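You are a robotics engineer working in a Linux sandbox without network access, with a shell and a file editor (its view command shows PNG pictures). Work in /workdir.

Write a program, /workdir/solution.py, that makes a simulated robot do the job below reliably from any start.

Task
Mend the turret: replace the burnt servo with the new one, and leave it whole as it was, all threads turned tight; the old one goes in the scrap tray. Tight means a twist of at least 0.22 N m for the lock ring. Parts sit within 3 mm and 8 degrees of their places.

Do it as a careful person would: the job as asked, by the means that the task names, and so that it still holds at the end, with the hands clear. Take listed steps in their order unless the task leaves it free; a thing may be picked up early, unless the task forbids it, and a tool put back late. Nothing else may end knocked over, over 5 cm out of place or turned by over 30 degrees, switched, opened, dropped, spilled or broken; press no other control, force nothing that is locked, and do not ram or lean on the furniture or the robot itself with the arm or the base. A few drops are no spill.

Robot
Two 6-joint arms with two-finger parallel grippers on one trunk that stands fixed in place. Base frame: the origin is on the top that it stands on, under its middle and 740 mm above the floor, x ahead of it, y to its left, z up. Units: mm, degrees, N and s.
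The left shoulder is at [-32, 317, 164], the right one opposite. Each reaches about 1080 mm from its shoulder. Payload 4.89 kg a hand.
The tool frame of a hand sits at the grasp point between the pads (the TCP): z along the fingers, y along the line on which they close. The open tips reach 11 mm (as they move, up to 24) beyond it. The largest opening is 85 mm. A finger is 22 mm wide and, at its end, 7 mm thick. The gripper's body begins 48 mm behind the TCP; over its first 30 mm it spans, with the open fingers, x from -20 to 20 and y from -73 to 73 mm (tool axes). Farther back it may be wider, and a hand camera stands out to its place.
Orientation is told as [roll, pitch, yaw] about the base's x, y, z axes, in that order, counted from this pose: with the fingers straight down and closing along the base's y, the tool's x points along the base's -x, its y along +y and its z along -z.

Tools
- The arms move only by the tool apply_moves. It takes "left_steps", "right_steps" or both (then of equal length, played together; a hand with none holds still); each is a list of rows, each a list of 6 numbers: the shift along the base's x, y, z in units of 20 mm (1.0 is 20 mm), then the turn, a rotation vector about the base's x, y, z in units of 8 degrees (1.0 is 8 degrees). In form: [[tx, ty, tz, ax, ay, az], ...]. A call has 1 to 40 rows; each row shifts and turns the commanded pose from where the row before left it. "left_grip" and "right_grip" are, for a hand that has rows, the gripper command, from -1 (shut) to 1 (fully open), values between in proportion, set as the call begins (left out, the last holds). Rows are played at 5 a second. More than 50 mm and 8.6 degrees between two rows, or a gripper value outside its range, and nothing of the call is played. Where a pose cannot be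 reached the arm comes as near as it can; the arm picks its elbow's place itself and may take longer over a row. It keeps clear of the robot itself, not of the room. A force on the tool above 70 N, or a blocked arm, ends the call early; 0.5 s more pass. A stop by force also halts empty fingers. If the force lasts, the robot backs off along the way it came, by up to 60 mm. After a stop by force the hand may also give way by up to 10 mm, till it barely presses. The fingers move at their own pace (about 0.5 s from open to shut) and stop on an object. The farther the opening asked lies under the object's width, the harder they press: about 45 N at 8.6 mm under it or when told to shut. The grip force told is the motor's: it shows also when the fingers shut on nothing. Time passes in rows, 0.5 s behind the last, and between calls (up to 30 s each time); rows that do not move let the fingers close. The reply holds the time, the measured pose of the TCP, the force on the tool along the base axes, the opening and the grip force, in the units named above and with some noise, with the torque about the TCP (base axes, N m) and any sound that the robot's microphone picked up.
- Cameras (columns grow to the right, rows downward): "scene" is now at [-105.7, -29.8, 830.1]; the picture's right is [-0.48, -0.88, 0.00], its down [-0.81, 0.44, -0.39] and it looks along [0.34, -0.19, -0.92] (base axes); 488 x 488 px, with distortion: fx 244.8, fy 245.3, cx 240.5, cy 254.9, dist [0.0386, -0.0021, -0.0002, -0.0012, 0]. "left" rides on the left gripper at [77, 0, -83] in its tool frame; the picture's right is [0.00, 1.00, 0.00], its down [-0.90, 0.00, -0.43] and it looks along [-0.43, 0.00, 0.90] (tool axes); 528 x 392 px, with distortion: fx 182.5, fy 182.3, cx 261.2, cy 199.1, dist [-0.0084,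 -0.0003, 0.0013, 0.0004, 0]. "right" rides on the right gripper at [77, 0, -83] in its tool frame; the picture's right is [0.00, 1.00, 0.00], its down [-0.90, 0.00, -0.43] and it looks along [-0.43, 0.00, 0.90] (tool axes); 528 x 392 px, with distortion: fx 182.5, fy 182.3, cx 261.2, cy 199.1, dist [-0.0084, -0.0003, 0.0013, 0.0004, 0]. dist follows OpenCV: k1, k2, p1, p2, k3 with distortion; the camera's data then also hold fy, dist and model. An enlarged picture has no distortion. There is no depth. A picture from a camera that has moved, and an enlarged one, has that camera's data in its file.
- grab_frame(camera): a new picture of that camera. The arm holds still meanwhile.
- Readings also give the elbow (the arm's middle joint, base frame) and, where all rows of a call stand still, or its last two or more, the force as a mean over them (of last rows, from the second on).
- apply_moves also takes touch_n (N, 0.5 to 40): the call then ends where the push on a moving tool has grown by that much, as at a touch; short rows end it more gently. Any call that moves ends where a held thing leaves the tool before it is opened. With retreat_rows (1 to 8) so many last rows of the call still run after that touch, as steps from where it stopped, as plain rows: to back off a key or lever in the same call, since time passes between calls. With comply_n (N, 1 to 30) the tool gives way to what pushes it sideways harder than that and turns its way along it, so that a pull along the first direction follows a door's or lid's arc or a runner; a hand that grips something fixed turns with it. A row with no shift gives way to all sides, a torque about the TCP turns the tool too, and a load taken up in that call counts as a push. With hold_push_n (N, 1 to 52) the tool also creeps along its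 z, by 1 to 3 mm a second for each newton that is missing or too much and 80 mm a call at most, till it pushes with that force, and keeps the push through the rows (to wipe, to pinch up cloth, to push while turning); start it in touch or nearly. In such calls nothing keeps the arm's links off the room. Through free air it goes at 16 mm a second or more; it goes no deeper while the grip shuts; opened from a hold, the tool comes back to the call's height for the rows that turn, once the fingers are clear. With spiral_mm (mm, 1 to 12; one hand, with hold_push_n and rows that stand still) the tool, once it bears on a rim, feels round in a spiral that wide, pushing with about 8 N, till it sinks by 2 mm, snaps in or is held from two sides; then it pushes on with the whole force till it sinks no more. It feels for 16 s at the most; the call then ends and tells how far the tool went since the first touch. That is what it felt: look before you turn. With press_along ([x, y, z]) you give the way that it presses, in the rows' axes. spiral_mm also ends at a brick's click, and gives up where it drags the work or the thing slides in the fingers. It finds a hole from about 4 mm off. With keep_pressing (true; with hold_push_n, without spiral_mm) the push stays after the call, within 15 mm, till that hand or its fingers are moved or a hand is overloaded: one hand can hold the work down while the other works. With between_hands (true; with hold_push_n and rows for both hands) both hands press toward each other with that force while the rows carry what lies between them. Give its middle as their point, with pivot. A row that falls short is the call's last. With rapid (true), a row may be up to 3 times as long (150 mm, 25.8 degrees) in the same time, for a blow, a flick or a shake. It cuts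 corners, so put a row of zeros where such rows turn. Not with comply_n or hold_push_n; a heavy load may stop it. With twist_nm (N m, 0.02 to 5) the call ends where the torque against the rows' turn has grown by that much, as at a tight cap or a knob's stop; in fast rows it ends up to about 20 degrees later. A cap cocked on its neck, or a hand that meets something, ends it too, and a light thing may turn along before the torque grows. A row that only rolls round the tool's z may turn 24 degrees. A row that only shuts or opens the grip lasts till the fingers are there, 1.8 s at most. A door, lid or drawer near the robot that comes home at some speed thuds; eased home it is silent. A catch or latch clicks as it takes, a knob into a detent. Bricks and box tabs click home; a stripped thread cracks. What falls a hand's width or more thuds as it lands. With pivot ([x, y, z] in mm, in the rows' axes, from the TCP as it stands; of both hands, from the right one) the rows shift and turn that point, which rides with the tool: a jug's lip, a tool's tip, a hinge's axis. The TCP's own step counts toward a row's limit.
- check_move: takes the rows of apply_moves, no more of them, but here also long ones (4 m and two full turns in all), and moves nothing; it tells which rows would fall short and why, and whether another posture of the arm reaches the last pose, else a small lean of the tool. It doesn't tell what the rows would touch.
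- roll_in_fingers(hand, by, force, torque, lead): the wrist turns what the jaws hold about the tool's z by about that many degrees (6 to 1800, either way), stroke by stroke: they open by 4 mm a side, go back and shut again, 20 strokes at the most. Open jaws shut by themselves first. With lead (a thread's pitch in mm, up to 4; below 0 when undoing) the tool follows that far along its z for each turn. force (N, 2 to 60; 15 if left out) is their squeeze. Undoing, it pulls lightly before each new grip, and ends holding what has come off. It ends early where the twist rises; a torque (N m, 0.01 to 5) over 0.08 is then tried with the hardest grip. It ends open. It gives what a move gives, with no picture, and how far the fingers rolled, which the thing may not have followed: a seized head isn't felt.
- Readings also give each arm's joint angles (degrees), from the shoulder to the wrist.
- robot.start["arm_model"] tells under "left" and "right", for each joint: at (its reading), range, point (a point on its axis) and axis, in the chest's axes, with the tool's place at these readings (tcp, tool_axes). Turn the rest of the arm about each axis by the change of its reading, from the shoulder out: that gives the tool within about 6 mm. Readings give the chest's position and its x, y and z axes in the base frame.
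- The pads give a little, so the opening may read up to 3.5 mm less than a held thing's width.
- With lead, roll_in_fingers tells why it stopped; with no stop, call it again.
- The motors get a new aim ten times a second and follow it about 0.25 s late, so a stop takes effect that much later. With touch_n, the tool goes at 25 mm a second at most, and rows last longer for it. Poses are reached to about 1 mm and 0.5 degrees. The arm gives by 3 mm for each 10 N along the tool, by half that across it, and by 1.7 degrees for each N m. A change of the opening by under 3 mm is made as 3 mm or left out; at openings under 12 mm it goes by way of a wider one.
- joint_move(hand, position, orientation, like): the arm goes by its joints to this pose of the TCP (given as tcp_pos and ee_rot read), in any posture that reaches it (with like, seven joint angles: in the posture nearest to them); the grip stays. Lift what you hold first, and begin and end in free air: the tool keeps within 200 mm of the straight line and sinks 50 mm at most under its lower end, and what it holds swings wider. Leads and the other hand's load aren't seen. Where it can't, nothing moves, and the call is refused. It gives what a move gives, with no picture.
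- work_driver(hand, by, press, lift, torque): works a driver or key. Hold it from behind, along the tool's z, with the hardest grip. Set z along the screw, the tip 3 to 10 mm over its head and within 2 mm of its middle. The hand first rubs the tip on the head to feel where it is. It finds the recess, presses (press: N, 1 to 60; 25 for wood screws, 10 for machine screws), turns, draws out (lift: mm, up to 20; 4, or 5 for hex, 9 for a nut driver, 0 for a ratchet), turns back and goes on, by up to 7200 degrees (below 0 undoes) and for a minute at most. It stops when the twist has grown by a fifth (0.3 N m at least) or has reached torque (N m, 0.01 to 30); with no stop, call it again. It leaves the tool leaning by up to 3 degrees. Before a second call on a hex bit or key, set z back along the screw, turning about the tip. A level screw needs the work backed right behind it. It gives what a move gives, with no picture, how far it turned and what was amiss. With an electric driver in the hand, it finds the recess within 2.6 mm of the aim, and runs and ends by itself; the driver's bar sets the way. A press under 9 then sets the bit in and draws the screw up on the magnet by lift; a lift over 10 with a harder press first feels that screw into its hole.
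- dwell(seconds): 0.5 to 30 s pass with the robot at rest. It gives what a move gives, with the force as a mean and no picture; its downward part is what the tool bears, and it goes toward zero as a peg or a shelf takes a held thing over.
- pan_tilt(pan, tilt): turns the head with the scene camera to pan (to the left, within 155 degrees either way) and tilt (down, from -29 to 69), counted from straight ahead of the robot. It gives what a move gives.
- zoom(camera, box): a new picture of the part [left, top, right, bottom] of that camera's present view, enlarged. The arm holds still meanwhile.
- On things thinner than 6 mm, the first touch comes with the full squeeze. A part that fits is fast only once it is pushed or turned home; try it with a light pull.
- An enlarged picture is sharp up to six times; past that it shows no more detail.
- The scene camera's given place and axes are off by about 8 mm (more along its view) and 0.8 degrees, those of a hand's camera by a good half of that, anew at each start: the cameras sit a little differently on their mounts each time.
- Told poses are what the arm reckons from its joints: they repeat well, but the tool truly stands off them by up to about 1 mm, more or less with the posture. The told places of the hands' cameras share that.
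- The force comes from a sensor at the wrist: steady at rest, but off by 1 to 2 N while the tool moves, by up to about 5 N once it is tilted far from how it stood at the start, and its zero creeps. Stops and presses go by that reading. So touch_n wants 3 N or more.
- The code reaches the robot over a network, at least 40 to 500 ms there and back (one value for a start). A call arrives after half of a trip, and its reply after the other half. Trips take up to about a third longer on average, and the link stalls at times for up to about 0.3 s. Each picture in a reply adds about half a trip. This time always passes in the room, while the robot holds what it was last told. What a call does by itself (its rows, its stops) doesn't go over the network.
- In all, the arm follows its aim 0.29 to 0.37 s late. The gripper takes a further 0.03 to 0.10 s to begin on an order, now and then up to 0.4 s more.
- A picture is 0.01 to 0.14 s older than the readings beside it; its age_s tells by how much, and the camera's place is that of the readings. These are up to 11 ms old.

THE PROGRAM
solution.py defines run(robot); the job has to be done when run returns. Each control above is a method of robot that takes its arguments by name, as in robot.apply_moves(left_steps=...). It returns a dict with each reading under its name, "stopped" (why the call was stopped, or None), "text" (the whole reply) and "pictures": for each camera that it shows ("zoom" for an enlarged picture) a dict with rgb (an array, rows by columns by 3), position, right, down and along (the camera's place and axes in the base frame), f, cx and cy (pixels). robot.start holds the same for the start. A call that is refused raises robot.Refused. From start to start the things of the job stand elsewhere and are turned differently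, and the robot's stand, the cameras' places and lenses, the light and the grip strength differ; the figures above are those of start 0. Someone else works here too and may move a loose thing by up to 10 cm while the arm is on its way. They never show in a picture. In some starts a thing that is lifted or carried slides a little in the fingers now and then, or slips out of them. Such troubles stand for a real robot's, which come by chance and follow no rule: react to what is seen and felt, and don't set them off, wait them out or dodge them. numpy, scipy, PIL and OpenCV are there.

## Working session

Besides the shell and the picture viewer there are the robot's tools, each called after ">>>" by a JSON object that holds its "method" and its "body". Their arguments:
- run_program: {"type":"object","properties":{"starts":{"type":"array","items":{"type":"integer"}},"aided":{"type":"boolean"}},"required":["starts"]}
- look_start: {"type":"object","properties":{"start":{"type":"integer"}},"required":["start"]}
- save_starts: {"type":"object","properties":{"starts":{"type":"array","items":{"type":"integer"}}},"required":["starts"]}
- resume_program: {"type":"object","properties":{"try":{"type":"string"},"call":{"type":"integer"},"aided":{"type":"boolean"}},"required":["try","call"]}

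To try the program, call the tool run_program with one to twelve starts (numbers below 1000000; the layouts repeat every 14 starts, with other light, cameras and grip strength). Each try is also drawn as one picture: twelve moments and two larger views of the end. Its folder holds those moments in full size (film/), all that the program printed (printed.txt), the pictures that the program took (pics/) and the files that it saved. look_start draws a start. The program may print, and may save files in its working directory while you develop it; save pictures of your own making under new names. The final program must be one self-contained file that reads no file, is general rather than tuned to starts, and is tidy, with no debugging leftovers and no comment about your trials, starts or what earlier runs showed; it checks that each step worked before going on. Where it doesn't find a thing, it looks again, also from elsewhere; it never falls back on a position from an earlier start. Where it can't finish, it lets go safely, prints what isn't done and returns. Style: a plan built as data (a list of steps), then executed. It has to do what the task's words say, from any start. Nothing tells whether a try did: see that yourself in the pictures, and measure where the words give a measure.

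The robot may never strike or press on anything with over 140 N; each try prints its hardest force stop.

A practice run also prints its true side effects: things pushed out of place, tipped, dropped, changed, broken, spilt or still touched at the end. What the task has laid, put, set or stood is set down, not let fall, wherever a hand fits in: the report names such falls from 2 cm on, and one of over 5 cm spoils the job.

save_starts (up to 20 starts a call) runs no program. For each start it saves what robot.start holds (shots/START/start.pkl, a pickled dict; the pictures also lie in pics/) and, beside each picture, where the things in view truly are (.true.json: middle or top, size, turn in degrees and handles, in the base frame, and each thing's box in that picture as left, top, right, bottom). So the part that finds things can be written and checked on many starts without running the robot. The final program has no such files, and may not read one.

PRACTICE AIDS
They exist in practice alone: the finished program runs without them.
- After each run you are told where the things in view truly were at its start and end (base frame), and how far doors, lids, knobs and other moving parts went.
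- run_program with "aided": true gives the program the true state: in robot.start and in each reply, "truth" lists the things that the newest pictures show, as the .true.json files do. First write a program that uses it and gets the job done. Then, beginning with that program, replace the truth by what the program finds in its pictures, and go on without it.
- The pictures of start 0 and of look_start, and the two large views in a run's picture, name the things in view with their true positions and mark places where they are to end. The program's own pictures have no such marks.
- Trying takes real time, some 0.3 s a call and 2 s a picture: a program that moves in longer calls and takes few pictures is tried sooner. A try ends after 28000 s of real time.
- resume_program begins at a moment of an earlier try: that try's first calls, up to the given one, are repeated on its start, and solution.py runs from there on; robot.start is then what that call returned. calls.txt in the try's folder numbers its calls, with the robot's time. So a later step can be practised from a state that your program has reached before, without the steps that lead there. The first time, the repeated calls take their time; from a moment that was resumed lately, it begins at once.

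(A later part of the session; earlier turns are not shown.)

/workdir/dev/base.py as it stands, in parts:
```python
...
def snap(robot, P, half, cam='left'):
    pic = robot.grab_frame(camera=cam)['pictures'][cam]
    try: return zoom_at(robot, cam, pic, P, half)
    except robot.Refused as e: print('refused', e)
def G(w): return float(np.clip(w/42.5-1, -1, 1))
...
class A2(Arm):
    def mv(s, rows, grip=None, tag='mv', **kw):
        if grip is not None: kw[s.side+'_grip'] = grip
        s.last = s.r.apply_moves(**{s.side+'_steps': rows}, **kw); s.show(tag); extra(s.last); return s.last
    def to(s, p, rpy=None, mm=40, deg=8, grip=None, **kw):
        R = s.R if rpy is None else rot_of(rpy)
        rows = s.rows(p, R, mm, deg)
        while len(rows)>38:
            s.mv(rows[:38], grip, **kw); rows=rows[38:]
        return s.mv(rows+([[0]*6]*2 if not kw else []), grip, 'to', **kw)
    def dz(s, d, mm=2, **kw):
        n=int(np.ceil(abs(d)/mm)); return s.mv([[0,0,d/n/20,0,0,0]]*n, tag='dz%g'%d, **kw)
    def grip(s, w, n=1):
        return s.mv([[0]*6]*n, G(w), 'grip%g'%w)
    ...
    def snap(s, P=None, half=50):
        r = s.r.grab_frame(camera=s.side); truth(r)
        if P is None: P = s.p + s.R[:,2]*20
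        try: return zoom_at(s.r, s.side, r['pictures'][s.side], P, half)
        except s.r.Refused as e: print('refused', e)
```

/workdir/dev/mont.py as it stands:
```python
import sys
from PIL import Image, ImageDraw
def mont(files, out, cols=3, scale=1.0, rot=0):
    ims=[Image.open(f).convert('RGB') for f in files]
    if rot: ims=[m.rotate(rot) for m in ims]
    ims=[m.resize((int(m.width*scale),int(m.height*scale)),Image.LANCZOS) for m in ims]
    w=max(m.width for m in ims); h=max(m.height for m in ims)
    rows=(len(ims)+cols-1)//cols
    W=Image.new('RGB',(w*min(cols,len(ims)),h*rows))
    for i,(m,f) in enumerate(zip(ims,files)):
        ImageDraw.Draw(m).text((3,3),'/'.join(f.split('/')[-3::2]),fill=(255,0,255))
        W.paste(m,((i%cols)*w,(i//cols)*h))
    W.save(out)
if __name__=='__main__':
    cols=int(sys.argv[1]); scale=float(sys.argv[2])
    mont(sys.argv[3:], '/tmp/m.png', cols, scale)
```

```bash
cd /workdir; grep -v '^   T' runs/005_start0/printed.txt | grep -E '^(to|mv|dz|grip|roll|   X)' | cut -c1-220; python3 dev/mont.py 3 1.2 runs/005_start0/pics/*zoom.png; cat runs/005_start0/calls.txt | tr '\n' ';'
```

```text
to 11.3 [234.9, -312.8, 159.4] [0.0, 0.0, 0.0] F [0.2, 0.1, -0.3] T [-0.01, 0.03, 0.02] w 70.5 0.1 None
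to 13.4 [235.0, -313.1, 92.3] [0.0, 0.0, 0.0] F [0.3, 0.0, 0.4] T [0.01, 0.04, 0.01] w 70.5 0.1 None
grip0 15.6 [235.0, -313.1, 92.7] [0.0, 0.0, 0.0] F [0.4, 0.0, 0.2] T [0.01, 0.04, 0.01] w 48.0 44.6 None
grip0 16.9 [235.1, -313.1, 92.7] [0.0, 0.0, 0.0] F [0.3, -0.1, 0.5] T [0.04, 0.03, 0.01] w 48.0 44.0 None
dz2 18.4 [235.2, -313.0, 94.0] [0.0, 0.0, 0.0] F [0.6, 0.0, -0.3] T [0.01, 0.08, 0.01] w 48.0 45.2 None
dz2 19.6 [235.0, -312.9, 96.1] [0.0, 0.0, 0.0] F [0.2, -0.1, -0.2] T [0.02, 0.01, 0.0] w 48.0 44.4 None
dz2 20.7 [235.1, -312.9, 98.0] [0.0, 0.0, 0.0] F [-0.1, -0.1, -0.4] T [0.01, -0.02, 0.01] w 48.0 44.3 None
dz2 21.9 [234.9, -312.9, 99.9] [0.0, 0.0, 0.0] F [0.0, 0.1, -0.5] T [0.0, -0.01, 0.01] w 48.0 44.5 None
dz2 23.0 [235.2, -312.9, 101.9] [0.0, 0.0, 0.0] F [0.1, 0.1, -0.6] T [0.0, 0.0, 0.01] w 48.0 44.9 None
dz2 24.1 [235.1, -313.1, 103.7] [0.0, 0.0, 0.0] F [0.0, 0.1, -1.0] T [0.0, -0.01, -0.01] w 48.0 44.8 None
dz20 25.9 [235.1, -313.0, 124.2] [0.0, 0.0, 0.0] F [0.0, 0.1, -1.1] T [-0.02, -0.01, 0.02] w 48.0 44.2 None
to 28.2 [329.6, -200.7, 130.0] [0.0, 0.0, 0.0] F [-0.3, -0.3, -0.7] T [0.04, -0.07, 0.0] w 48.0 44.5 None
to 30.3 [330.5, -199.7, 45.0] [0.0, 0.0, 0.0] F [-0.1, 0.3, 0.0] T [-0.04, -0.03, 0.02] w 48.0 44.4 None
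dz-20 33.0 [330.2, -199.7, 34.8] [0.0, 0.0, 0.0] F [0.0, -0.2, 0.6] T [0.03, -0.02, 0.01] w 48.0 44.9 stopped in row 10 (left hand): the force on the tool changed by as much as was asked; the commanded pose now lies on t
   X ["stopped in row 10 (left hand): the force on the tool changed by as much as was asked; the commanded pose now lies on the row's line, as far along as the tool got"]
grip0 34.4 [330.2, -199.7, 34.8] [0.0, 0.0, 0.0] F [0.0, 0.3, 0.3] T [-0.02, 0.0, 0.01] w 48.0 44.7 None
grip70 35.5 [330.2, -199.7, 34.8] [0.0, 0.0, 0.0] F [0.1, 0.2, 0.2] T [-0.02, 0.02, 0.01] w 70.9 0.1 None
to 37.6 [330.0, -200.0, 129.6] [0.0, 0.0, 0.0] F [0.2, 0.1, -0.4] T [-0.02, 0.02, 0.0] w 70.9 0.2 None
to 39.9 [260.0, -305.3, 130.4] [0.0, 0.0, 0.0] F [0.6, 0.5, -0.4] T [-0.06, 0.07, 0.0] w 85.2 0.1 None
to 41.6 [234.8, -304.6, 130.0] [0.0, 0.0, 0.0] F [0.6, -0.5, -0.1] T [0.09, 0.08, 0.0] w 85.2 0.0 None
to 43.8 [235.1, -304.9, 57.6] [0.0, 0.0, 0.0] F [0.3, 0.1, 0.2] T [-0.01, 0.04, 0.01] w 85.2 0.0 None
grip0 45.9 [235.2, -305.0, 58.0] [0.2, 0.0, 0.1] F [-1.1, 5.3, 4.2] T [0.11, 0.23, 0.14] w 58.8 44.7 None
grip0 47.3 [235.2, -305.0, 57.7] [0.1, 0.0, 0.1] F [0.3, -1.5, 0.0] T [1.04, -0.01, 0.07] w 58.8 44.9 None
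mv 48.8 [235.2, -305.0, 57.6] [0.2, 0.0, 3.6] F [0.1, 0.1, 0.1] T [-0.3, -0.1, -0.03] w 58.8 45.1 None
mv 49.9 [235.2, -305.0, 57.6] [0.1, 0.0, 7.7] F [0.4, -0.1, -0.4] T [-0.06, 0.01, -0.04] w 58.8 44.8 None
mv 51.1 [235.2, -305.0, 57.6] [0.1, 0.0, 11.7] F [0.2, 0.2, 0.3] T [-0.02, 0.01, -0.16] w 58.8 44.5 None
mv 52.2 [235.2, -305.0, 57.7] [0.1, 0.0, 15.3] F [0.2, 0.1, -0.3] T [0.0, 0.02, -0.24] w 58.8 44.5 None
mv 53.4 [235.2, -305.0, 57.7] [0.1, 0.0, 19.5] F [0.1, -0.1, 0.2] T [-0.01, 0.01, -0.2] w 58.8 44.9 None
1 6.9 s apply_moves;2 8.1 s pan_tilt;3 11.3 s apply_moves;4 13.4 s apply_moves;5 13.5 s grab_frame;6 13.7 s zoom;7 15.6 s apply_moves;8 16.9 s apply_moves;9 17.0 s grab_frame;10 17.2 s zoom;11 18.4 s apply_moves;12 19.6 s apply_moves;13 20.7 s apply_moves;14 21.9 s apply_moves;15 23.0 s apply_moves;16 24.1 s apply_moves;17 25.9 s apply_moves;18 26.0 s grab_frame;19 26.2 s zoom;20 28.2 s apply_moves;21 30.3 s apply_moves;22 33.0 s apply_moves;23 34.4 s apply_moves;24 35.5 s apply_moves;25 35.6 s grab_frame;26 35.8 s zoom;27 37.6 s apply_moves;28 37.7 s grab_frame;29 37.9 s zoom;30 39.9 s apply_moves;31 40.0 s grab_frame;32 40.2 s zoom;33 41.6 s apply_moves;34 43.8 s apply_moves;35 43.9 s grab_frame;36 44.1 s zoom;37 45.9 s apply_moves;38 47.3 s apply_moves;39 47.4 s grab_frame;40 47.6 s zoom;41 48.8 s apply_moves;42 49.9 s apply_moves;43 51.1 s apply_moves;44 52.2 s apply_moves;45 53.4 s apply_moves;46 53.5 s grab_frame;47 53.6 s zoom;
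```

View /tmp/m.png

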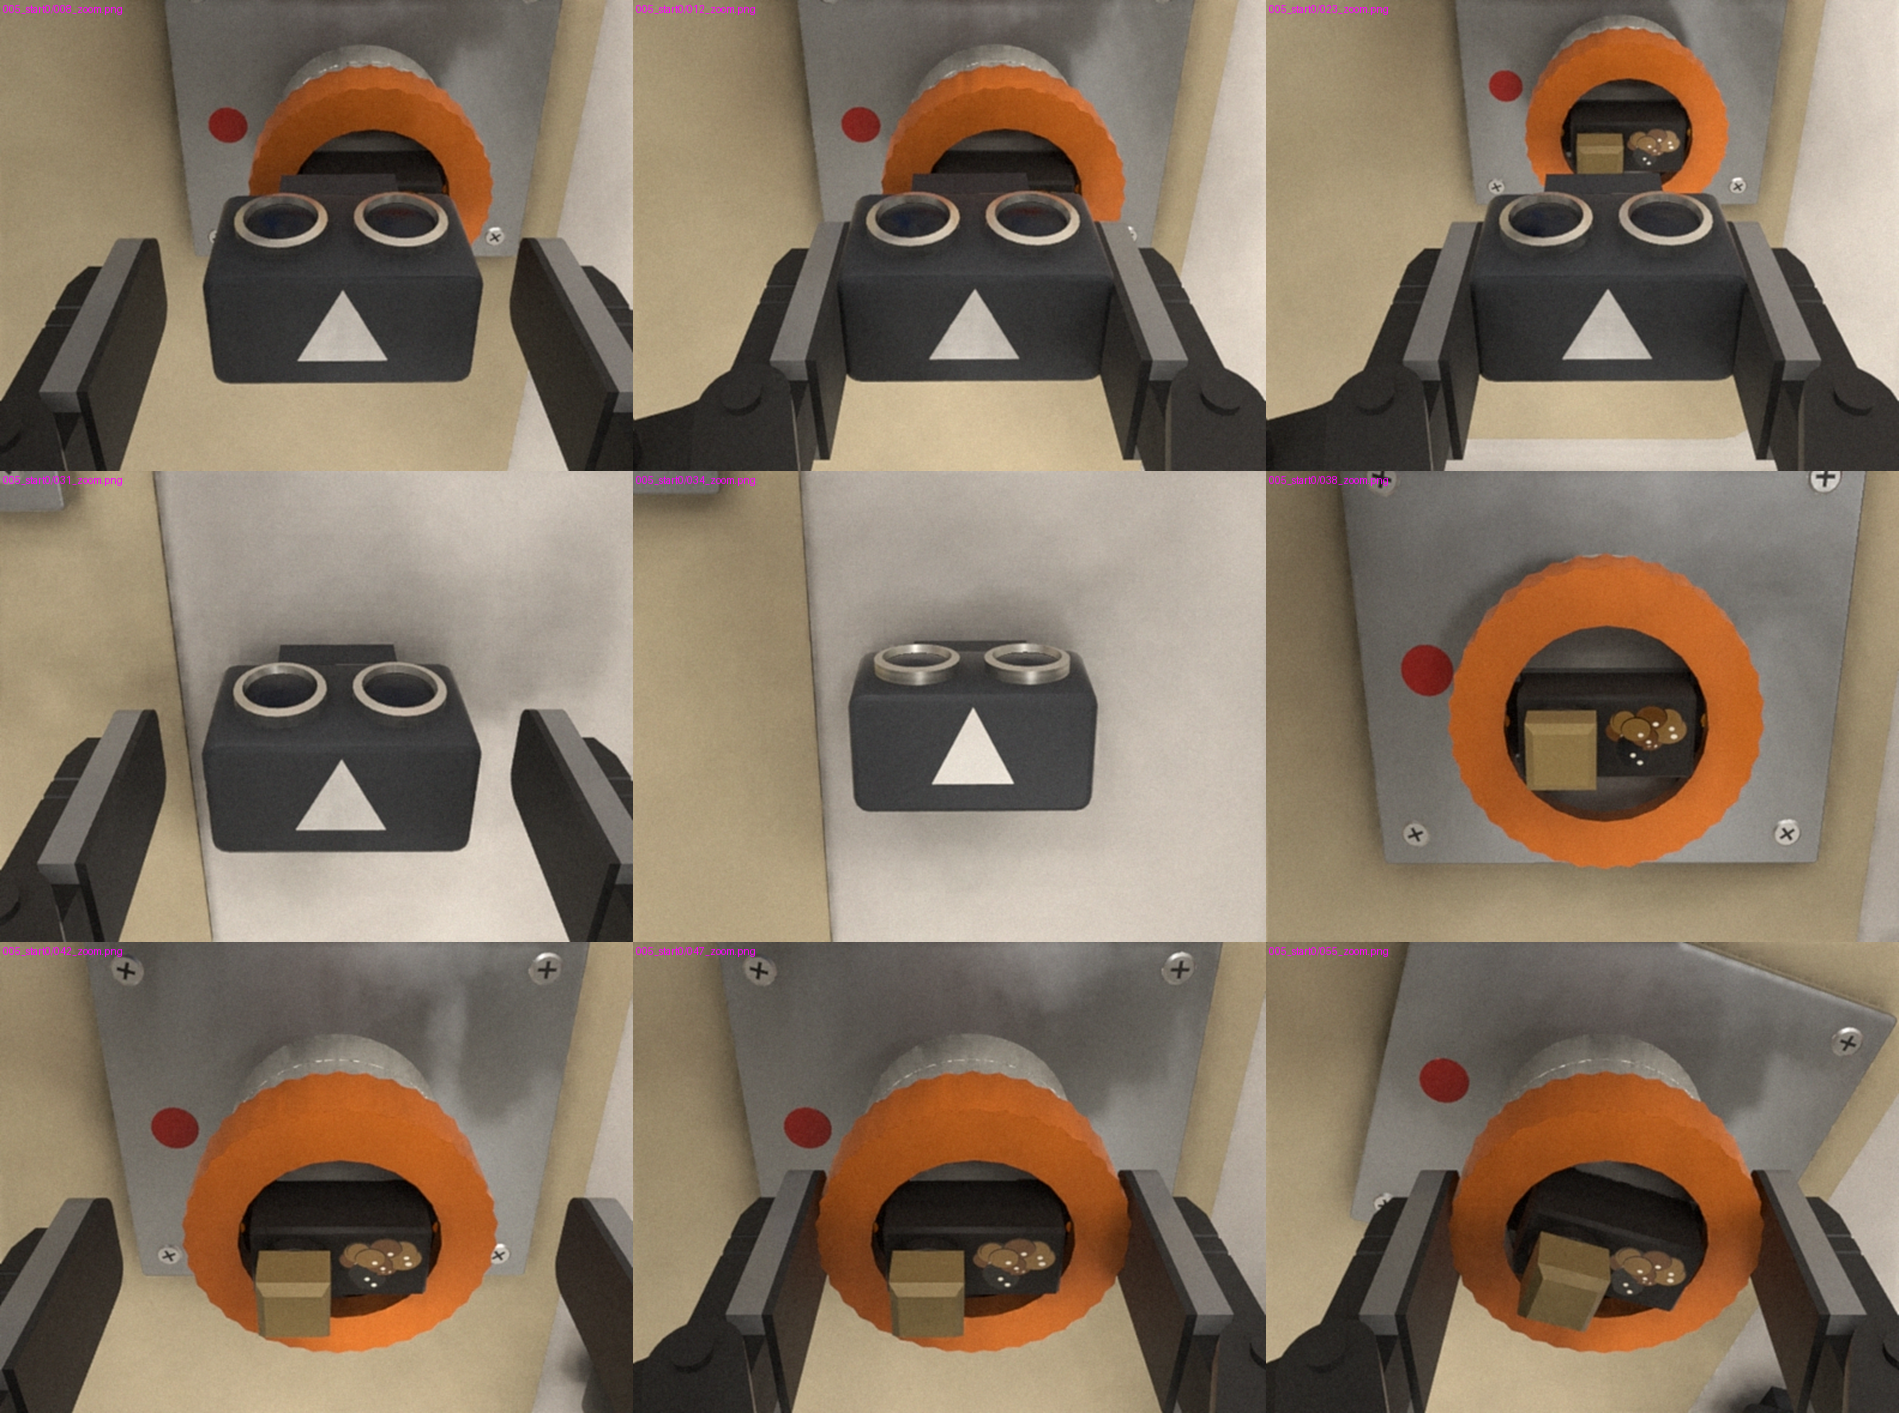

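```bash
cd /workdir; cat dev/base.py > solution.py; cat >> solution.py <<'EOF'
def run(robot):
    L = A2(robot, 'left')
    for i in range(3): L.mv([[0,0,0,0,0,1]]*3+[[0]*6]*3)
    L.snap()
    for k in range(3):
        L.grip(72)
        L.mv([[0,0,0,0,0,-3]]*10+[[0]*6]*2)
        L.grip(0,2)
        for i in range(5):
            L.mv([[0,0,0,0,0,2]]*3+[[0]*6]*3)
        L.snap()
        L.dz(2,1); L.mv([[0]*6]*3); L.dz(-2,1)
EOF
```

```text
(no output)
```

>>> {"method": "resume_program", "body": {"try": "005_start0", "call": 47, "aided": true}}

```text
start 0: the program ran to its end; ended at 121 s after 44 calls; force stops 0; side effects: turret ring is still touched; picture: runs/006_start0/film.png
truly, at the start (base frame, mm): new servo middle [164.0, -328.0, 24.0], turned 107.0 degrees; scanner head middle [233.0, -313.0, 75.0], turned -90.0 degrees; lock ring middle [235.0, -305.0, 42.0], turned -90.0 degrees; burnt servo middle [235.0, -305.0, 44.0], turned -90.0 degrees; scrap tray top [169.0, -118.0, 4.0], turned -113.0 degrees; leaflet middle [557.0, -404.0, 133.0], turned -92.0 degrees; red-topped wall middle [372.0, 104.0, 23.0], turned -90.0 degrees; red-topped wall middle [326.0, 104.0, 23.0], turned -90.0 degrees; green-topped wall middle [280.0, 104.0, 23.0], turned -90.0 degrees; red-topped wall middle [234.0, 104.0, 23.0], turned -90.0 degrees; red-topped wall middle [188.0, 104.0, 23.0], turned -90.0 degrees; red scrap tray middle [169.0, -118.0, 13.0], turned -113.0 degrees
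truly, at the end (base frame, mm): new servo middle [164.0, -328.0, 24.0], turned 107.0 degrees; scanner head middle [329.0, -200.0, 17.0], turned -90.0 degrees; lock ring middle [235.0, -305.0, 48.0], turned 2.0 degrees; burnt servo middle [235.0, -305.0, 44.0], turned -90.0 degrees; scrap tray top [169.0, -118.0, 4.0], turned -113.0 degrees; red scrap tray middle [169.0, -118.0, 13.0], turned -113.0 degrees; leaflet middle [557.0, -404.0, 133.0], turned -92.0 degrees; folded orange t-shirt middle [-80.0, -876.0, 52.0], turned 171.0 degrees; red-topped wall middle [234.0, 104.0, 23.0], turned -90.0 degrees; green-topped wall middle [280.0, 104.0, 23.0], turned -90.0 degrees; red-topped wall middle [188.0, 104.0, 23.0], turned -90.0 degrees; folded orange t-shirt middle [-74.0, -877.0, 31.0], turned 172.0 degrees; red-topped wall middle [326.0, 104.0, 23.0], turned -90.0 degrees; folded orange t-shirt middle [-72.0, -869.0, 10.0], turned 169.0 degrees; red-topped wall middle [372.0, 104.0, 23.0], turned -90.0 degrees
2, -0.1, -100.1] F [0.7, -0.3, 0.7] T [0.01, 0.04, 0.01] w 58.8 44.9 None
mv 90.5 [235.4, -305.2, 58.7] [-0.2, -0.1, -52.0] F [0.0, 0.7, 2.3] T [0.01, -0.03, -0.03] w 58.8 45.3 None
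mv 92.4 [235.4, -304.8, 59.0] [-0.1, -0.1, -3.6] F [1.4, 3.9, 3.1] T [-0.03, 0.01, -0.03] w 58.8 44.8 None
mv 94.4 [235.3, -304.5, 59.3] [-0.1, -0.1, 44.1] F [0.8, 4.2, 2.6] T [-0.06, -0.03, -0.04] w 58.8 44.5 None
mv 96.3 [235.0, -304.6, 59.8] [-0.2, -0.2, 92.4] F [1.0, 4.6, 5.0] T [0.02, 0.08, -0.03] w 58.8 45.0 None
   T new servo [164.0, -328.0, 24.0] 107.0 0 [2.0, 46.0]
   T scanner head [329.0, -200.0, 17.0] -90.0 0 [0.0, 34.0]
   T lock ring [235.0, -305.0, 46.0] 122.0 0 [39.0, 53.0]
   T burnt servo [235.0, -305.0, 44.0] -90.0 0 [23.0, 66.0]
dz2 97.8 [235.0, -304.6, 59.8] [-0.2, -0.2, 92.4] F [1.4, 2.9, 0.5] T [-0.01, 0.01, -0.03] w 58.8 44.9 None
mv 99.2 [235.0, -304.6, 59.8] [-0.2, -0.2, 92.4] F [1.0, 2.9, 0.6] T [0.03, -0.02, -0.03] w 58.8 44.5 None
dz-2 100.3 [235.0, -304.6, 59.8] [-0.2, -0.2, 92.4] F [0.8, 4.4, 4.7] T [0.04, 0.01, -0.03] w 58.8 44.5 None
grip72 101.9 [235.1, -304.5, 59.8] [-0.2, -0.2, 92.5] F [0.3, -0.3, -0.2] T [0.05, 0.04, 0.01] w 72.0 0.1 None
mv 105.0 [234.8, -305.2, 57.7] [-0.1, -0.1, -148.1] F [-0.1, -0.1, -0.4] T [0.02, -0.01, 0.01] w 72.0 0.1 None
grip0 107.0 [234.7, -305.1, 58.1] [-0.2, -0.1, -148.1] F [0.2, -0.4, -0.4] T [0.07, 0.04, 0.0] w 58.8 44.0 None
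mv 109.0 [235.0, -305.6, 58.2] [-0.2, -0.1, -100.1] F [1.1, -0.3, -0.1] T [-0.02, 0.01, 0.01] w 58.8 44.8 None
mv 110.9 [235.5, -305.5, 58.5] [-0.2, -0.1, -51.8] F [0.8, 0.8, 2.0] T [0.01, 0.02, -0.04] w 58.8 44.2 None
mv 112.9 [235.7, -304.9, 58.9] [-0.2, -0.2, -3.8] F [3.6, 1.7, 2.3] T [-0.01, 0.0, -0.03] w 58.8 44.7 None
mv 114.8 [235.6, -304.4, 59.3] [-0.2, -0.2, 44.0] F [0.8, 3.5, 3.3] T [0.01, -0.05, -0.05] w 58.8 44.3 None
mv 116.8 [235.2, -304.3, 59.7] [-0.2, -0.2, 92.3] F [0.7, 3.9, 4.9] T [0.08, 0.02, -0.04] w 58.8 44.5 None
   T new servo [164.0, -328.0, 24.0] 107.0 0 [2.0, 46.0]
   T scanner head [329.0, -200.0, 17.0] -90.0 0 [0.0, 34.0]
   T lock ring [235.0, -305.0, 48.0] 2.0 0 [41.0, 55.0]
   T burnt servo [235.0, -305.0, 44.0] -90.0 0 [23.0, 66.0]
dz2 118.3 [235.2, -304.4, 59.8] [-0.2, -0.2, 92.3] F [-0.6, 5.3, 1.0] T [-0.03, -0.04, -0.04] w 58.8 44.5 None
mv 119.6 [235.2, -304.4, 59.8] [-0.3, -0.2, 92.3] F [-1.2, 5.3, 1.2] T [-0.04, -0.16, -0.03] w 58.8 44.8 None
dz-2 120.8 [235.2, -304.4, 59.7] [-0.4, -0.2, 92.3] F [1.0, 3.7, 4.4] T [0.1, -0.09, -0.02] w 58.8 44.5 None
```

```bash
cd /workdir; tail -3 runs/006_start0/calls.txt; grep -E '^(to|mv|dz|grip|roll|   X|   T lock)' runs/006_start0/printed.txt | cut -c1-150 | head -24; cat dev/base.py > solution.py; cat >> solution.py <<'EOF'
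def run(robot):
    L = A2(robot, 'left')
    L.grip(72)
    L.mv([[0,0,0.03,0,0,-3]]*10+[[0]*6]*2)
    L.grip(0,2)
    L.dz(2.5,1)
    for i in range(10):
        L.mv([[0,0,0.2/20,0,0,3]]*1+[[0]*6]*3)
    L.snap()
    L.dz(2,1); L.mv([[0]*6]*3)
    if L.last['left_wrist_force'][2]>-4:
        L.dz(30,3); L.snap()
EOF
```

```text
89 118.3 s apply_moves
90 119.6 s apply_moves
91 120.8 s apply_moves
mv 55.7 [235.2, -305.0, 57.8] [0.2, 0.0, 44.0] F [-0.4, 0.1, 0.2] T [0.0, -0.05, -0.01] w 58.8 44.5 None
mv 57.6 [235.2, -305.0, 57.9] [0.2, 0.0, 68.0] F [-0.1, -0.2, 0.3] T [0.02, -0.02, 0.01] w 58.8 44.8 None
mv 59.5 [235.3, -305.0, 58.1] [0.2, 0.0, 91.7] F [0.1, 0.1, 0.1] T [-0.03, -0.01, 0.0] w 58.8 44.6 None
   T lock ring [235.0, -305.0, 43.0] 2.0 0 [36.0, 50.0]
grip72 61.0 [235.2, -305.0, 58.0] [0.2, 0.0, 91.7] F [-0.3, 0.2, -0.1] T [-0.02, -0.05, 0.01] w 72.0 0.1 None
mv 64.2 [235.0, -305.1, 57.8] [0.0, -0.1, -148.0] F [-0.3, -0.2, -0.4] T [0.03, -0.05, 0.01] w 72.0 0.0 None
grip0 66.2 [235.0, -305.1, 58.1] [-0.1, -0.1, -148.0] F [-0.2, 0.0, 0.2] T [0.02, -0.03, 0.0] w 58.8 45.0 None
mv 68.1 [235.2, -305.1, 58.4] [-0.1, -0.1, -100.0] F [0.0, 0.7, 2.3] T [-0.02, 0.0, -0.03] w 58.8 44.9 None
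mv 70.1 [235.4, -305.0, 58.8] [-0.1, -0.1, -52.0] F [0.2, 0.5, 2.3] T [0.0, 0.02, -0.04] w 58.8 44.4 None
mv 72.0 [235.3, -304.9, 59.0] [0.0, -0.1, -4.1] F [1.1, 3.7, 3.4] T [-0.01, -0.02, -0.02] w 58.8 44.7 None
mv 74.0 [235.3, -304.7, 59.3] [-0.1, -0.2, 44.1] F [1.2, 3.7, 2.9] T [-0.02, 0.04, -0.04] w 58.8 44.4 None
mv 75.9 [235.1, -304.8, 59.6] [-0.1, -0.3, 91.8] F [0.5, 4.8, 5.0] T [0.06, 0.03, -0.03] w 58.8 44.8 None
   T lock ring [235.0, -305.0, 45.0] -119.0 0 [38.0, 52.0]
dz2 77.4 [235.1, -304.8, 59.6] [-0.1, -0.3, 91.8] F [1.3, 3.5, 0.3] T [0.0, 0.03, -0.03] w 58.8 44.3 None
mv 78.8 [235.1, -304.8, 59.6] [-0.1, -0.3, 91.8] F [1.6, 3.4, 0.5] T [0.02, 0.08, -0.02] w 58.8 44.7 None
dz-2 79.9 [235.1, -304.8, 59.6] [-0.1, -0.3, 91.8] F [0.6, 4.9, 4.2] T [0.04, 0.03, -0.02] w 58.8 45.2 None
grip72 81.5 [235.1, -304.8, 59.5] [-0.1, -0.3, 91.8] F [0.0, -0.2, -0.5] T [0.04, -0.01, 0.01] w 72.0 0.2 None
mv 84.6 [234.9, -305.1, 57.4] [-0.1, -0.1, -148.0] F [0.2, 0.3, -0.4] T [-0.04, 0.02, 0.02] w 72.0 0.1 None
grip0 86.6 [235.0, -305.1, 57.9] [-0.2, -0.1, -147.9] F [0.2, -0.1, -0.2] T [0.01, 0.02, 0.01] w 58.8 44.0 None
mv 88.5 [235.2, -305.3, 58.4] [-0.2, -0.1, -100.1] F [0.7, -0.3, 0.7] T [0.01, 0.04, 0.01] w 58.8 44.9 None
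mv 90.5 [235.4, -305.2, 58.7] [-0.2, -0.1, -52.0] F [0.0, 0.7, 2.3] T [0.01, -0.03, -0.03] w 58.8 45.3 None
mv 92.4 [235.4, -304.8, 59.0] [-0.1, -0.1, -3.6] F [1.4, 3.9, 3.1] T [-0.03, 0.01, -0.03] w 58.8 44.8 None
mv 94.4 [235.3, -304.5, 59.3] [-0.1, -0.1, 44.1] F [0.8, 4.2, 2.6] T [-0.06, -0.03, -0.04] w 58.8 44.5 None
mv 96.3 [235.0, -304.6, 59.8] [-0.2, -0.2, 92.4] F [1.0, 4.6, 5.0] T [0.02, 0.08, -0.03] w 58.8 45.0 None
```

>>> {"method": "resume_program", "body": {"try": "006_start0", "call": 91, "aided": true}}

```text
start 0: the program ran to its end; ended at 147 s after 18 calls; force stops 0; side effects: turret ring is still touched; picture: runs/007_start0/film.png
truly, at the start (base frame, mm): new servo middle [164.0, -328.0, 24.0], turned 107.0 degrees; scanner head middle [233.0, -313.0, 75.0], turned -90.0 degrees; lock ring middle [235.0, -305.0, 42.0], turned -90.0 degrees; burnt servo middle [235.0, -305.0, 44.0], turned -90.0 degrees; scrap tray top [169.0, -118.0, 4.0], turned -113.0 degrees; leaflet middle [557.0, -404.0, 133.0], turned -92.0 degrees; red-topped wall middle [372.0, 104.0, 23.0], turned -90.0 degrees; red-topped wall middle [326.0, 104.0, 23.0], turned -90.0 degrees; green-topped wall middle [280.0, 104.0, 23.0], turned -90.0 degrees; red-topped wall middle [234.0, 104.0, 23.0], turned -90.0 degrees; red-topped wall middle [188.0, 104.0, 23.0], turned -90.0 degrees; red scrap tray middle [169.0, -118.0, 13.0], turned -113.0 degrees
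truly, at the end (base frame, mm): new servo middle [164.0, -328.0, 24.0], turned 107.0 degrees; scanner head middle [329.0, -200.0, 17.0], turned -90.0 degrees; lock ring middle [235.0, -305.0, 50.0], turned -118.0 degrees; burnt servo middle [235.0, -305.0, 44.0], turned -90.0 degrees; scrap tray top [169.0, -118.0, 4.0], turned -113.0 degrees; red scrap tray middle [169.0, -118.0, 13.0], turned -113.0 degrees; leaflet middle [557.0, -404.0, 133.0], turned -92.0 degrees; folded orange t-shirt middle [-80.0, -876.0, 52.0], turned 171.0 degrees; red-topped wall middle [234.0, 104.0, 23.0], turned -90.0 degrees; green-topped wall middle [280.0, 104.0, 23.0], turned -90.0 degrees; red-topped wall middle [188.0, 104.0, 23.0], turned -90.0 degrees; folded orange t-shirt middle [-74.0, -877.0, 31.0], turned 172.0 degrees; red-topped wall middle [326.0, 104.0, 23.0], turned -90.0 degrees; folded orange t-shirt middle [-72.0, -869.0, 10.0], turned 169.0 degrees; red-topped wall middle [372.0, 104.0, 23.0], turned -90.0 degrees
grip72 122.7 [235.1, -304.3, 59.6] [-0.4, -0.2, 92.4] F [0.1, -0.1, -0.6] T [0.02, 0.01, 0.0] w 72.0 0.0 None
mv 125.9 [235.2, -305.8, 63.9] [-0.1, -0.2, -148.1] F [0.0, 0.2, -0.8] T [-0.02, 0.01, -0.01] w 72.0 0.0 None
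grip0 127.2 [234.8, -305.3, 64.2] [-0.2, -0.2, -148.1] F [-0.2, 0.0, -0.1] T [0.05, -0.01, -0.01] w 58.8 44.8 None
dz2.5 128.6 [234.8, -305.3, 64.2] [-0.2, -0.2, -148.1] F [0.3, -1.0, -5.9] T [0.02, -0.01, -0.01] w 58.8 44.6 None
mv 130.1 [235.0, -305.4, 64.3] [-0.1, -0.2, -124.3] F [1.1, -0.7, -6.4] T [0.0, 0.06, -0.01] w 58.8 44.0 None
mv 131.7 [235.0, -305.5, 64.7] [-0.1, -0.2, -100.3] F [0.9, -0.4, -6.6] T [-0.02, -0.02, -0.02] w 58.8 44.4 None
mv 133.2 [235.3, -305.5, 64.9] [-0.1, -0.1, -75.9] F [0.8, -0.3, -6.6] T [0.05, -0.02, 0.0] w 58.8 44.8 None
mv 134.8 [235.4, -305.4, 65.0] [-0.1, -0.1, -52.3] F [0.7, 0.7, -6.3] T [-0.04, -0.05, 0.0] w 58.8 44.7 None
mv 136.3 [235.8, -305.1, 65.0] [-0.1, -0.1, -28.2] F [0.6, 0.8, -6.3] T [-0.03, 0.0, 0.0] w 58.8 44.5 None
mv 137.9 [235.8, -304.9, 65.2] [-0.1, -0.1, -4.2] F [1.9, 3.7, -6.3] T [-0.09, 0.02, -0.03] w 58.8 44.7 None
mv 139.4 [235.8, -304.7, 65.3] [-0.1, -0.1, 20.0] F [1.2, 4.0, -6.4] T [-0.06, -0.06, -0.03] w 58.8 43.8 None
mv 141.0 [235.5, -304.3, 65.5] [-0.2, -0.2, 44.0] F [1.4, 3.5, -6.1] T [-0.03, -0.06, 0.0] w 58.8 44.4 None
mv 142.5 [235.3, -304.2, 65.6] [-0.4, -0.2, 68.0] F [-0.1, 3.7, -5.7] T [-0.09, -0.2, -0.03] w 58.8 44.5 None
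mv 144.1 [235.1, -304.3, 65.9] [-0.4, -0.2, 91.8] F [3.7, 2.7, -8.9] T [0.09, -0.13, 0.04] w 58.8 44.6 None
   T new servo [164.0, -328.0, 24.0] 107.0 0 [2.0, 46.0]
   T scanner head [329.0, -200.0, 17.0] -90.0 0 [0.0, 34.0]
   T lock ring [235.0, -305.0, 50.0] -118.0 0 [43.0, 57.0]
   T burnt servo [235.0, -305.0, 44.0] -90.0 0 [23.0, 66.0]
dz2 145.6 [235.1, -304.3, 65.9] [-0.3, -0.2, 91.8] F [3.5, 2.0, -11.8] T [0.04, -0.14, 0.03] w 58.8 44.7 None
mv 147.0 [235.1, -304.3, 65.9] [-0.2, -0.2, 91.8] F [1.7, 2.3, -10.5] T [0.06, -0.19, 0.02] w 58.8 44.9 None
```

```bash
cd /workdir; tail -3 runs/007_start0/calls.txt; cat dev/base.py > solution.py; cat >> solution.py <<'EOF'
def run(robot):
    L = A2(robot, 'left')
    L.grip(72)
    L.mv([[0,0,-0.01,0,0,-3]]*10+[[0]*6]*2)
    L.grip(0,2)
    L.dz(2.5,1)
    for i in range(10):
        L.mv([[0,0,0.2/20,0,0,3]]*1+[[0]*6]*3)
    L.snap()
    L.dz(2,1); L.mv([[0]*6]*3)
    if L.last['left_wrist_force'][2]>-4:
        L.dz(30,3); L.snap()
EOF
```

```text
107 144.4 s zoom
108 145.6 s apply_moves
109 147.0 s apply_moves
```

>>> {"method": "resume_program", "body": {"try": "007_start0", "call": 109, "aided": true}}

```text
start 0: the program ran to its end; ended at 177 s after 21 calls; force stops 0; side effects: turret ring is still touched; picture: runs/008_start0/film.png
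truly, at the start (base frame, mm): new servo middle [164.0, -328.0, 24.0], turned 107.0 degrees; scanner head middle [233.0, -313.0, 75.0], turned -90.0 degrees; lock ring middle [235.0, -305.0, 42.0], turned -90.0 degrees; burnt servo middle [235.0, -305.0, 44.0], turned -90.0 degrees; scrap tray top [169.0, -118.0, 4.0], turned -113.0 degrees; leaflet middle [557.0, -404.0, 133.0], turned -92.0 degrees; red-topped wall middle [372.0, 104.0, 23.0], turned -90.0 degrees; red-topped wall middle [326.0, 104.0, 23.0], turned -90.0 degrees; green-topped wall middle [280.0, 104.0, 23.0], turned -90.0 degrees; red-topped wall middle [234.0, 104.0, 23.0], turned -90.0 degrees; red-topped wall middle [188.0, 104.0, 23.0], turned -90.0 degrees; red scrap tray middle [169.0, -118.0, 13.0], turned -113.0 degrees
truly, at the end (base frame, mm): new servo middle [164.0, -328.0, 24.0], turned 107.0 degrees; scanner head middle [329.0, -200.0, 17.0], turned -90.0 degrees; lock ring middle [235.0, -306.0, 85.0], turned 121.0 degrees; burnt servo middle [235.0, -305.0, 44.0], turned -90.0 degrees; scrap tray top [169.0, -118.0, 4.0], turned -113.0 degrees; red scrap tray middle [169.0, -118.0, 13.0], turned -113.0 degrees; leaflet middle [557.0, -404.0, 133.0], turned -92.0 degrees; folded orange t-shirt middle [-80.0, -876.0, 52.0], turned 171.0 degrees; red-topped wall middle [234.0, 104.0, 23.0], turned -90.0 degrees; folded orange t-shirt middle [-74.0, -877.0, 31.0], turned 172.0 degrees; green-topped wall middle [280.0, 104.0, 23.0], turned -90.0 degrees; red-topped wall middle [188.0, 104.0, 23.0], turned -90.0 degrees; folded orange t-shirt middle [-72.0, -869.0, 10.0], turned 169.0 degrees; red-topped wall middle [326.0, 104.0, 23.0], turned -90.0 degrees; red-topped wall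 middle [372.0, 104.0, 23.0], turned -90.0 degrees
grip72 148.9 [235.2, -304.5, 66.0] [-0.2, -0.2, 91.8] F [-0.1, 0.3, -0.5] T [-0.04, -0.04, 0.01] w 72.0 0.1 None
mv 152.1 [234.6, -305.5, 68.4] [-0.1, -0.2, -147.9] F [-0.2, -0.2, -0.1] T [0.04, -0.04, 0.01] w 72.0 0.0 None
grip0 154.1 [234.8, -305.5, 68.8] [-0.2, -0.2, -147.8] F [-0.5, 0.6, 2.0] T [-0.02, -0.05, 0.03] w 58.8 44.2 None
dz2.5 155.5 [234.8, -305.5, 68.8] [-0.2, -0.2, -147.8] F [-0.3, -0.5, -3.1] T [-0.01, -0.08, 0.02] w 58.8 44.3 None
mv 157.0 [234.9, -305.8, 69.0] [-0.2, -0.2, -124.0] F [0.1, -0.6, -6.3] T [-0.04, 0.0, 0.03] w 58.8 44.3 None
mv 158.6 [235.5, -305.3, 71.3] [0.0, 0.0, -99.9] F [-0.4, -0.2, -0.6] T [0.01, -0.07, 0.0] w 58.8 44.5 None
mv 160.1 [235.4, -305.5, 71.1] [0.1, 0.0, -76.0] F [-0.1, 0.0, -0.4] T [0.0, -0.04, 0.01] w 58.8 44.3 None
mv 161.7 [235.4, -305.6, 71.0] [0.1, 0.0, -52.1] F [-0.2, 0.0, -0.2] T [0.0, -0.05, 0.01] w 58.8 44.0 None
mv 163.2 [235.5, -305.5, 71.7] [0.1, 0.0, -28.0] F [0.1, 0.2, -0.7] T [-0.04, -0.01, -0.01] w 58.8 44.0 None
mv 164.8 [235.5, -305.5, 71.7] [0.1, 0.0, -4.0] F [-0.1, 0.0, -0.8] T [0.0, -0.02, 0.0] w 58.8 44.3 None
mv 166.3 [235.5, -305.5, 71.6] [0.2, 0.0, 19.7] F [-0.4, -0.2, -0.6] T [0.05, -0.08, 0.0] w 58.8 44.1 None
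mv 167.9 [235.4, -305.3, 72.6] [0.2, 0.0, 43.9] F [-0.3, 0.1, -0.6] T [0.0, -0.06, 0.0] w 58.8 44.2 None
mv 169.4 [235.4, -305.3, 72.5] [0.2, 0.0, 67.8] F [-0.4, 0.0, -0.6] T [0.01, -0.08, 0.01] w 58.8 43.9 None
mv 171.0 [235.4, -305.3, 72.4] [0.2, 0.0, 91.9] F [-0.1, 0.5, -0.5] T [-0.07, -0.02, 0.0] w 58.8 43.7 None
   T new servo [164.0, -328.0, 24.0] 107.0 0 [2.0, 46.0]
   T scanner head [329.0, -200.0, 17.0] -90.0 0 [0.0, 34.0]
   T lock ring [235.0, -306.0, 53.0] 121.0 1 [46.0, 60.0]
   T burnt servo [235.0, -305.0, 44.0] -90.0 0 [23.0, 66.0]
dz2 172.5 [235.4, -305.3, 74.3] [0.2, 0.0, 91.9] F [0.2, 0.0, -0.5] T [0.01, 0.01, 0.0] w 58.8 44.0 None
mv 173.8 [235.5, -305.3, 74.2] [0.2, 0.0, 91.9] F [0.0, 0.1, -0.4] T [-0.01, -0.02, 0.0] w 58.8 43.6 None
dz30 176.6 [235.5, -305.4, 104.9] [0.2, 0.0, 91.9] F [-0.4, 0.1, -0.6] T [-0.02, -0.06, 0.0] w 58.8 44.1 None
   T new servo [164.0, -328.0, 24.0] 107.0 0 [2.0, 46.0]
   T scanner head [329.0, -200.0, 17.0] -90.0 0 [0.0, 34.0]
   T lock ring [235.0, -306.0, 86.0] 121.0 1 [78.0, 93.0]
   T burnt servo [235.0, -305.0, 44.0] -90.0 0 [23.0, 66.0]
```

```bash
cd /workdir; tail -1 runs/008_start0/calls.txt; cat dev/base.py > solution.py; cat >> solution.py <<'EOF'
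def run(robot):
    L = A2(robot, 'left')
    L.to([235,-305,125],[0,0,0])
    L.snap()
    L.to([350,-90,125]); L.to([350,-90,35], mm=20)
    L.dz(-20,1.5,touch_n=4)
    L.grip(75); L.snap()
    L.to([350,-90,130]); L.snap([350,-90,10])
    L.to([260,-305,130], grip=1); L.snap([235,-305,50],40)
    L.to([235,-275,130],[0,0,-90]); L.snap([235,-305,50],40)
    L.to([235,-305,130], grip=G(36)); L.to([235,-305,72], mm=15); L.snap(half=35)
    L.grip(0); L.grip(0,3); L.snap(half=35)
    for i in range(4): L.dz(2,1)
    L.dz(36,4); L.snap(half=35)
    L.to([169,-118,116]); L.to([169,-118,66], mm=20)
    L.dz(-25,1.5,touch_n=4)
    L.grip(36); L.snap()
    L.to([169,-118,130], mm=30); L.snap([169,-118,20],80)
    L.to([235,-240,110]); L.snap([235,-305,40],35)
    L.to([235,-255,80]); L.snap([235,-305,40],35)
    L.to([310,-305,110],[0,0,0]); L.snap([235,-305,40],35)
    L.to([270,-305,80]); L.snap([235,-305,40],35)
    L.to([270,-305,120])
EOF
```

```text
130 176.9 s zoom
```

>>> {"method": "resume_program", "body": {"try": "008_start0", "call": 130, "aided": true}}

```text
start 0: the program ran to its end; ended at 234 s after 55 calls; force stops 0; side effects: none; picture: runs/009_start0/film.png
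truly, at the start (base frame, mm): new servo middle [164.0, -328.0, 24.0], turned 107.0 degrees; scanner head middle [233.0, -313.0, 75.0], turned -90.0 degrees; lock ring middle [235.0, -305.0, 42.0], turned -90.0 degrees; burnt servo middle [235.0, -305.0, 44.0], turned -90.0 degrees; scrap tray top [169.0, -118.0, 4.0], turned -113.0 degrees; leaflet middle [557.0, -404.0, 133.0], turned -92.0 degrees; red-topped wall middle [372.0, 104.0, 23.0], turned -90.0 degrees; red-topped wall middle [326.0, 104.0, 23.0], turned -90.0 degrees; green-topped wall middle [280.0, 104.0, 23.0], turned -90.0 degrees; red-topped wall middle [234.0, 104.0, 23.0], turned -90.0 degrees; red-topped wall middle [188.0, 104.0, 23.0], turned -90.0 degrees; red scrap tray middle [169.0, -118.0, 13.0], turned -113.0 degrees
truly, at the end (base frame, mm): new servo middle [164.0, -328.0, 24.0], turned 107.0 degrees; scanner head middle [329.0, -200.0, 17.0], turned -90.0 degrees; lock ring middle [348.0, -83.0, 7.0], turned 30.0 degrees; burnt servo middle [169.0, -118.0, 26.0], turned -90.0 degrees; scrap tray top [169.0, -118.0, 4.0], turned -113.0 degrees; red scrap tray middle [169.0, -118.0, 13.0], turned -113.0 degrees; leaflet middle [557.0, -404.0, 133.0], turned -92.0 degrees; folded orange t-shirt middle [-80.0, -876.0, 52.0], turned 171.0 degrees; folded orange t-shirt middle [-74.0, -877.0, 31.0], turned 172.0 degrees; green-topped wall middle [280.0, 104.0, 23.0], turned -90.0 degrees; red-topped wall middle [234.0, 104.0, 23.0], turned -90.0 degrees; red-topped wall middle [326.0, 104.0, 23.0], turned -90.0 degrees; folded orange t-shirt middle [-72.0, -869.0, 10.0], turned 169.0 degrees; red-topped wall middle [188.0, 104.0, 23.0], turned -90.0 degrees; red-topped wall middle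 [372.0, 104.0, 23.0], turned -90.0 degrees
0.04, -0.06, 0.02] w 16.0 44.8 stopped in row 10 (left hand): the force on the tool changed by as much as was asked; the commanded pose now lies on the row's line, as far along as the tool got
   X ["stopped in row 10 (left hand): the force on the tool changed by as much as was asked; the commanded pose now lies on the row's line, as far along as the tool got"]
grip36 219.8 [169.2, -118.1, 53.6] [-0.3, -0.1, -90.1] F [-0.1, -0.3, 0.4] T [0.04, -0.03, 0.01] w 35.6 0.0 None
   T new servo [164.0, -328.0, 24.0] 107.0 0 [2.0, 46.0]
   T scanner head [329.0, -200.0, 17.0] -90.0 0 [0.0, 34.0]
   T lock ring [348.0, -83.0, 7.0] 30.0 0 [0.0, 14.0]
   T burnt servo [169.0, -118.0, 26.0] -90.0 0 [4.0, 48.0]
to 221.9 [169.3, -118.2, 130.2] [-0.3, -0.1, -90.1] F [-0.2, 0.1, -0.7] T [0.0, -0.05, 0.0] w 35.6 0.1 None
   T new servo [164.0, -328.0, 24.0] 107.0 0 [2.0, 46.0]
   T scanner head [329.0, -200.0, 17.0] -90.0 0 [0.0, 34.0]
   T lock ring [348.0, -83.0, 7.0] 30.0 0 [0.0, 14.0]
   T burnt servo [169.0, -118.0, 26.0] -90.0 0 [4.0, 48.0]
to 224.2 [234.4, -239.7, 110.2] [-0.3, -0.1, -90.1] F [-0.3, 0.1, -0.2] T [0.0, -0.05, -0.01] w 35.6 0.1 None
   T new servo [164.0, -328.0, 24.0] 107.0 0 [2.0, 46.0]
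   T scanner head [329.0, -200.0, 17.0] -90.0 0 [0.0, 34.0]
   T lock ring [348.0, -83.0, 7.0] 30.0 0 [0.0, 14.0]
   T burnt servo [169.0, -118.0, 26.0] -90.0 0 [4.0, 48.0]
to 225.8 [235.4, -254.9, 80.1] [-0.3, -0.1, -90.1] F [-0.3, 0.3, 0.4] T [-0.03, -0.06, 0.0] w 35.6 0.0 None
   T new servo [164.0, -328.0, 24.0] 107.0 0 [2.0, 46.0]
   T scanner head [329.0, -200.0, 17.0] -90.0 0 [0.0, 34.0]
   T lock ring [348.0, -83.0, 7.0] 30.0 0 [0.0, 14.0]
   T burnt servo [169.0, -118.0, 26.0] -90.0 0 [4.0, 48.0]
to 229.7 [309.1, -305.4, 109.7] [0.1, 0.3, -0.4] F [-0.1, 0.3, -0.7] T [-0.04, -0.01, 0.01] w 35.6 0.1 None
   T new servo [164.0, -328.0, 24.0] 107.0 0 [2.0, 46.0]
   T scanner head [329.0, -200.0, 17.0] -90.0 0 [0.0, 34.0]
   T lock ring [348.0, -83.0, 7.0] 30.0 0 [0.0, 14.0]
   T burnt servo [169.0, -118.0, 26.0] -90.0 0 [4.0, 48.0]
to 231.6 [269.6, -305.2, 80.0] [0.2, 0.3, 0.1] F [0.1, -0.2, 0.0] T [0.04, 0.01, 0.01] w 35.6 0.0 None
   T new servo [164.0, -328.0, 24.0] 107.0 0 [2.0, 46.0]
   T scanner head [329.0, -200.0, 17.0] -90.0 0 [0.0, 34.0]
   T lock ring [348.0, -83.0, 7.0] 30.0 0 [0.0, 14.0]
   T burnt servo [169.0, -118.0, 26.0] -90.0 0 [4.0, 48.0]
to 233.5 [270.6, -304.9, 120.3] [0.2, 0.3, 0.1] F [-0.1, 0.1, -0.8] T [-0.01, -0.03, 0.0] w 35.6 0.0 None
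```

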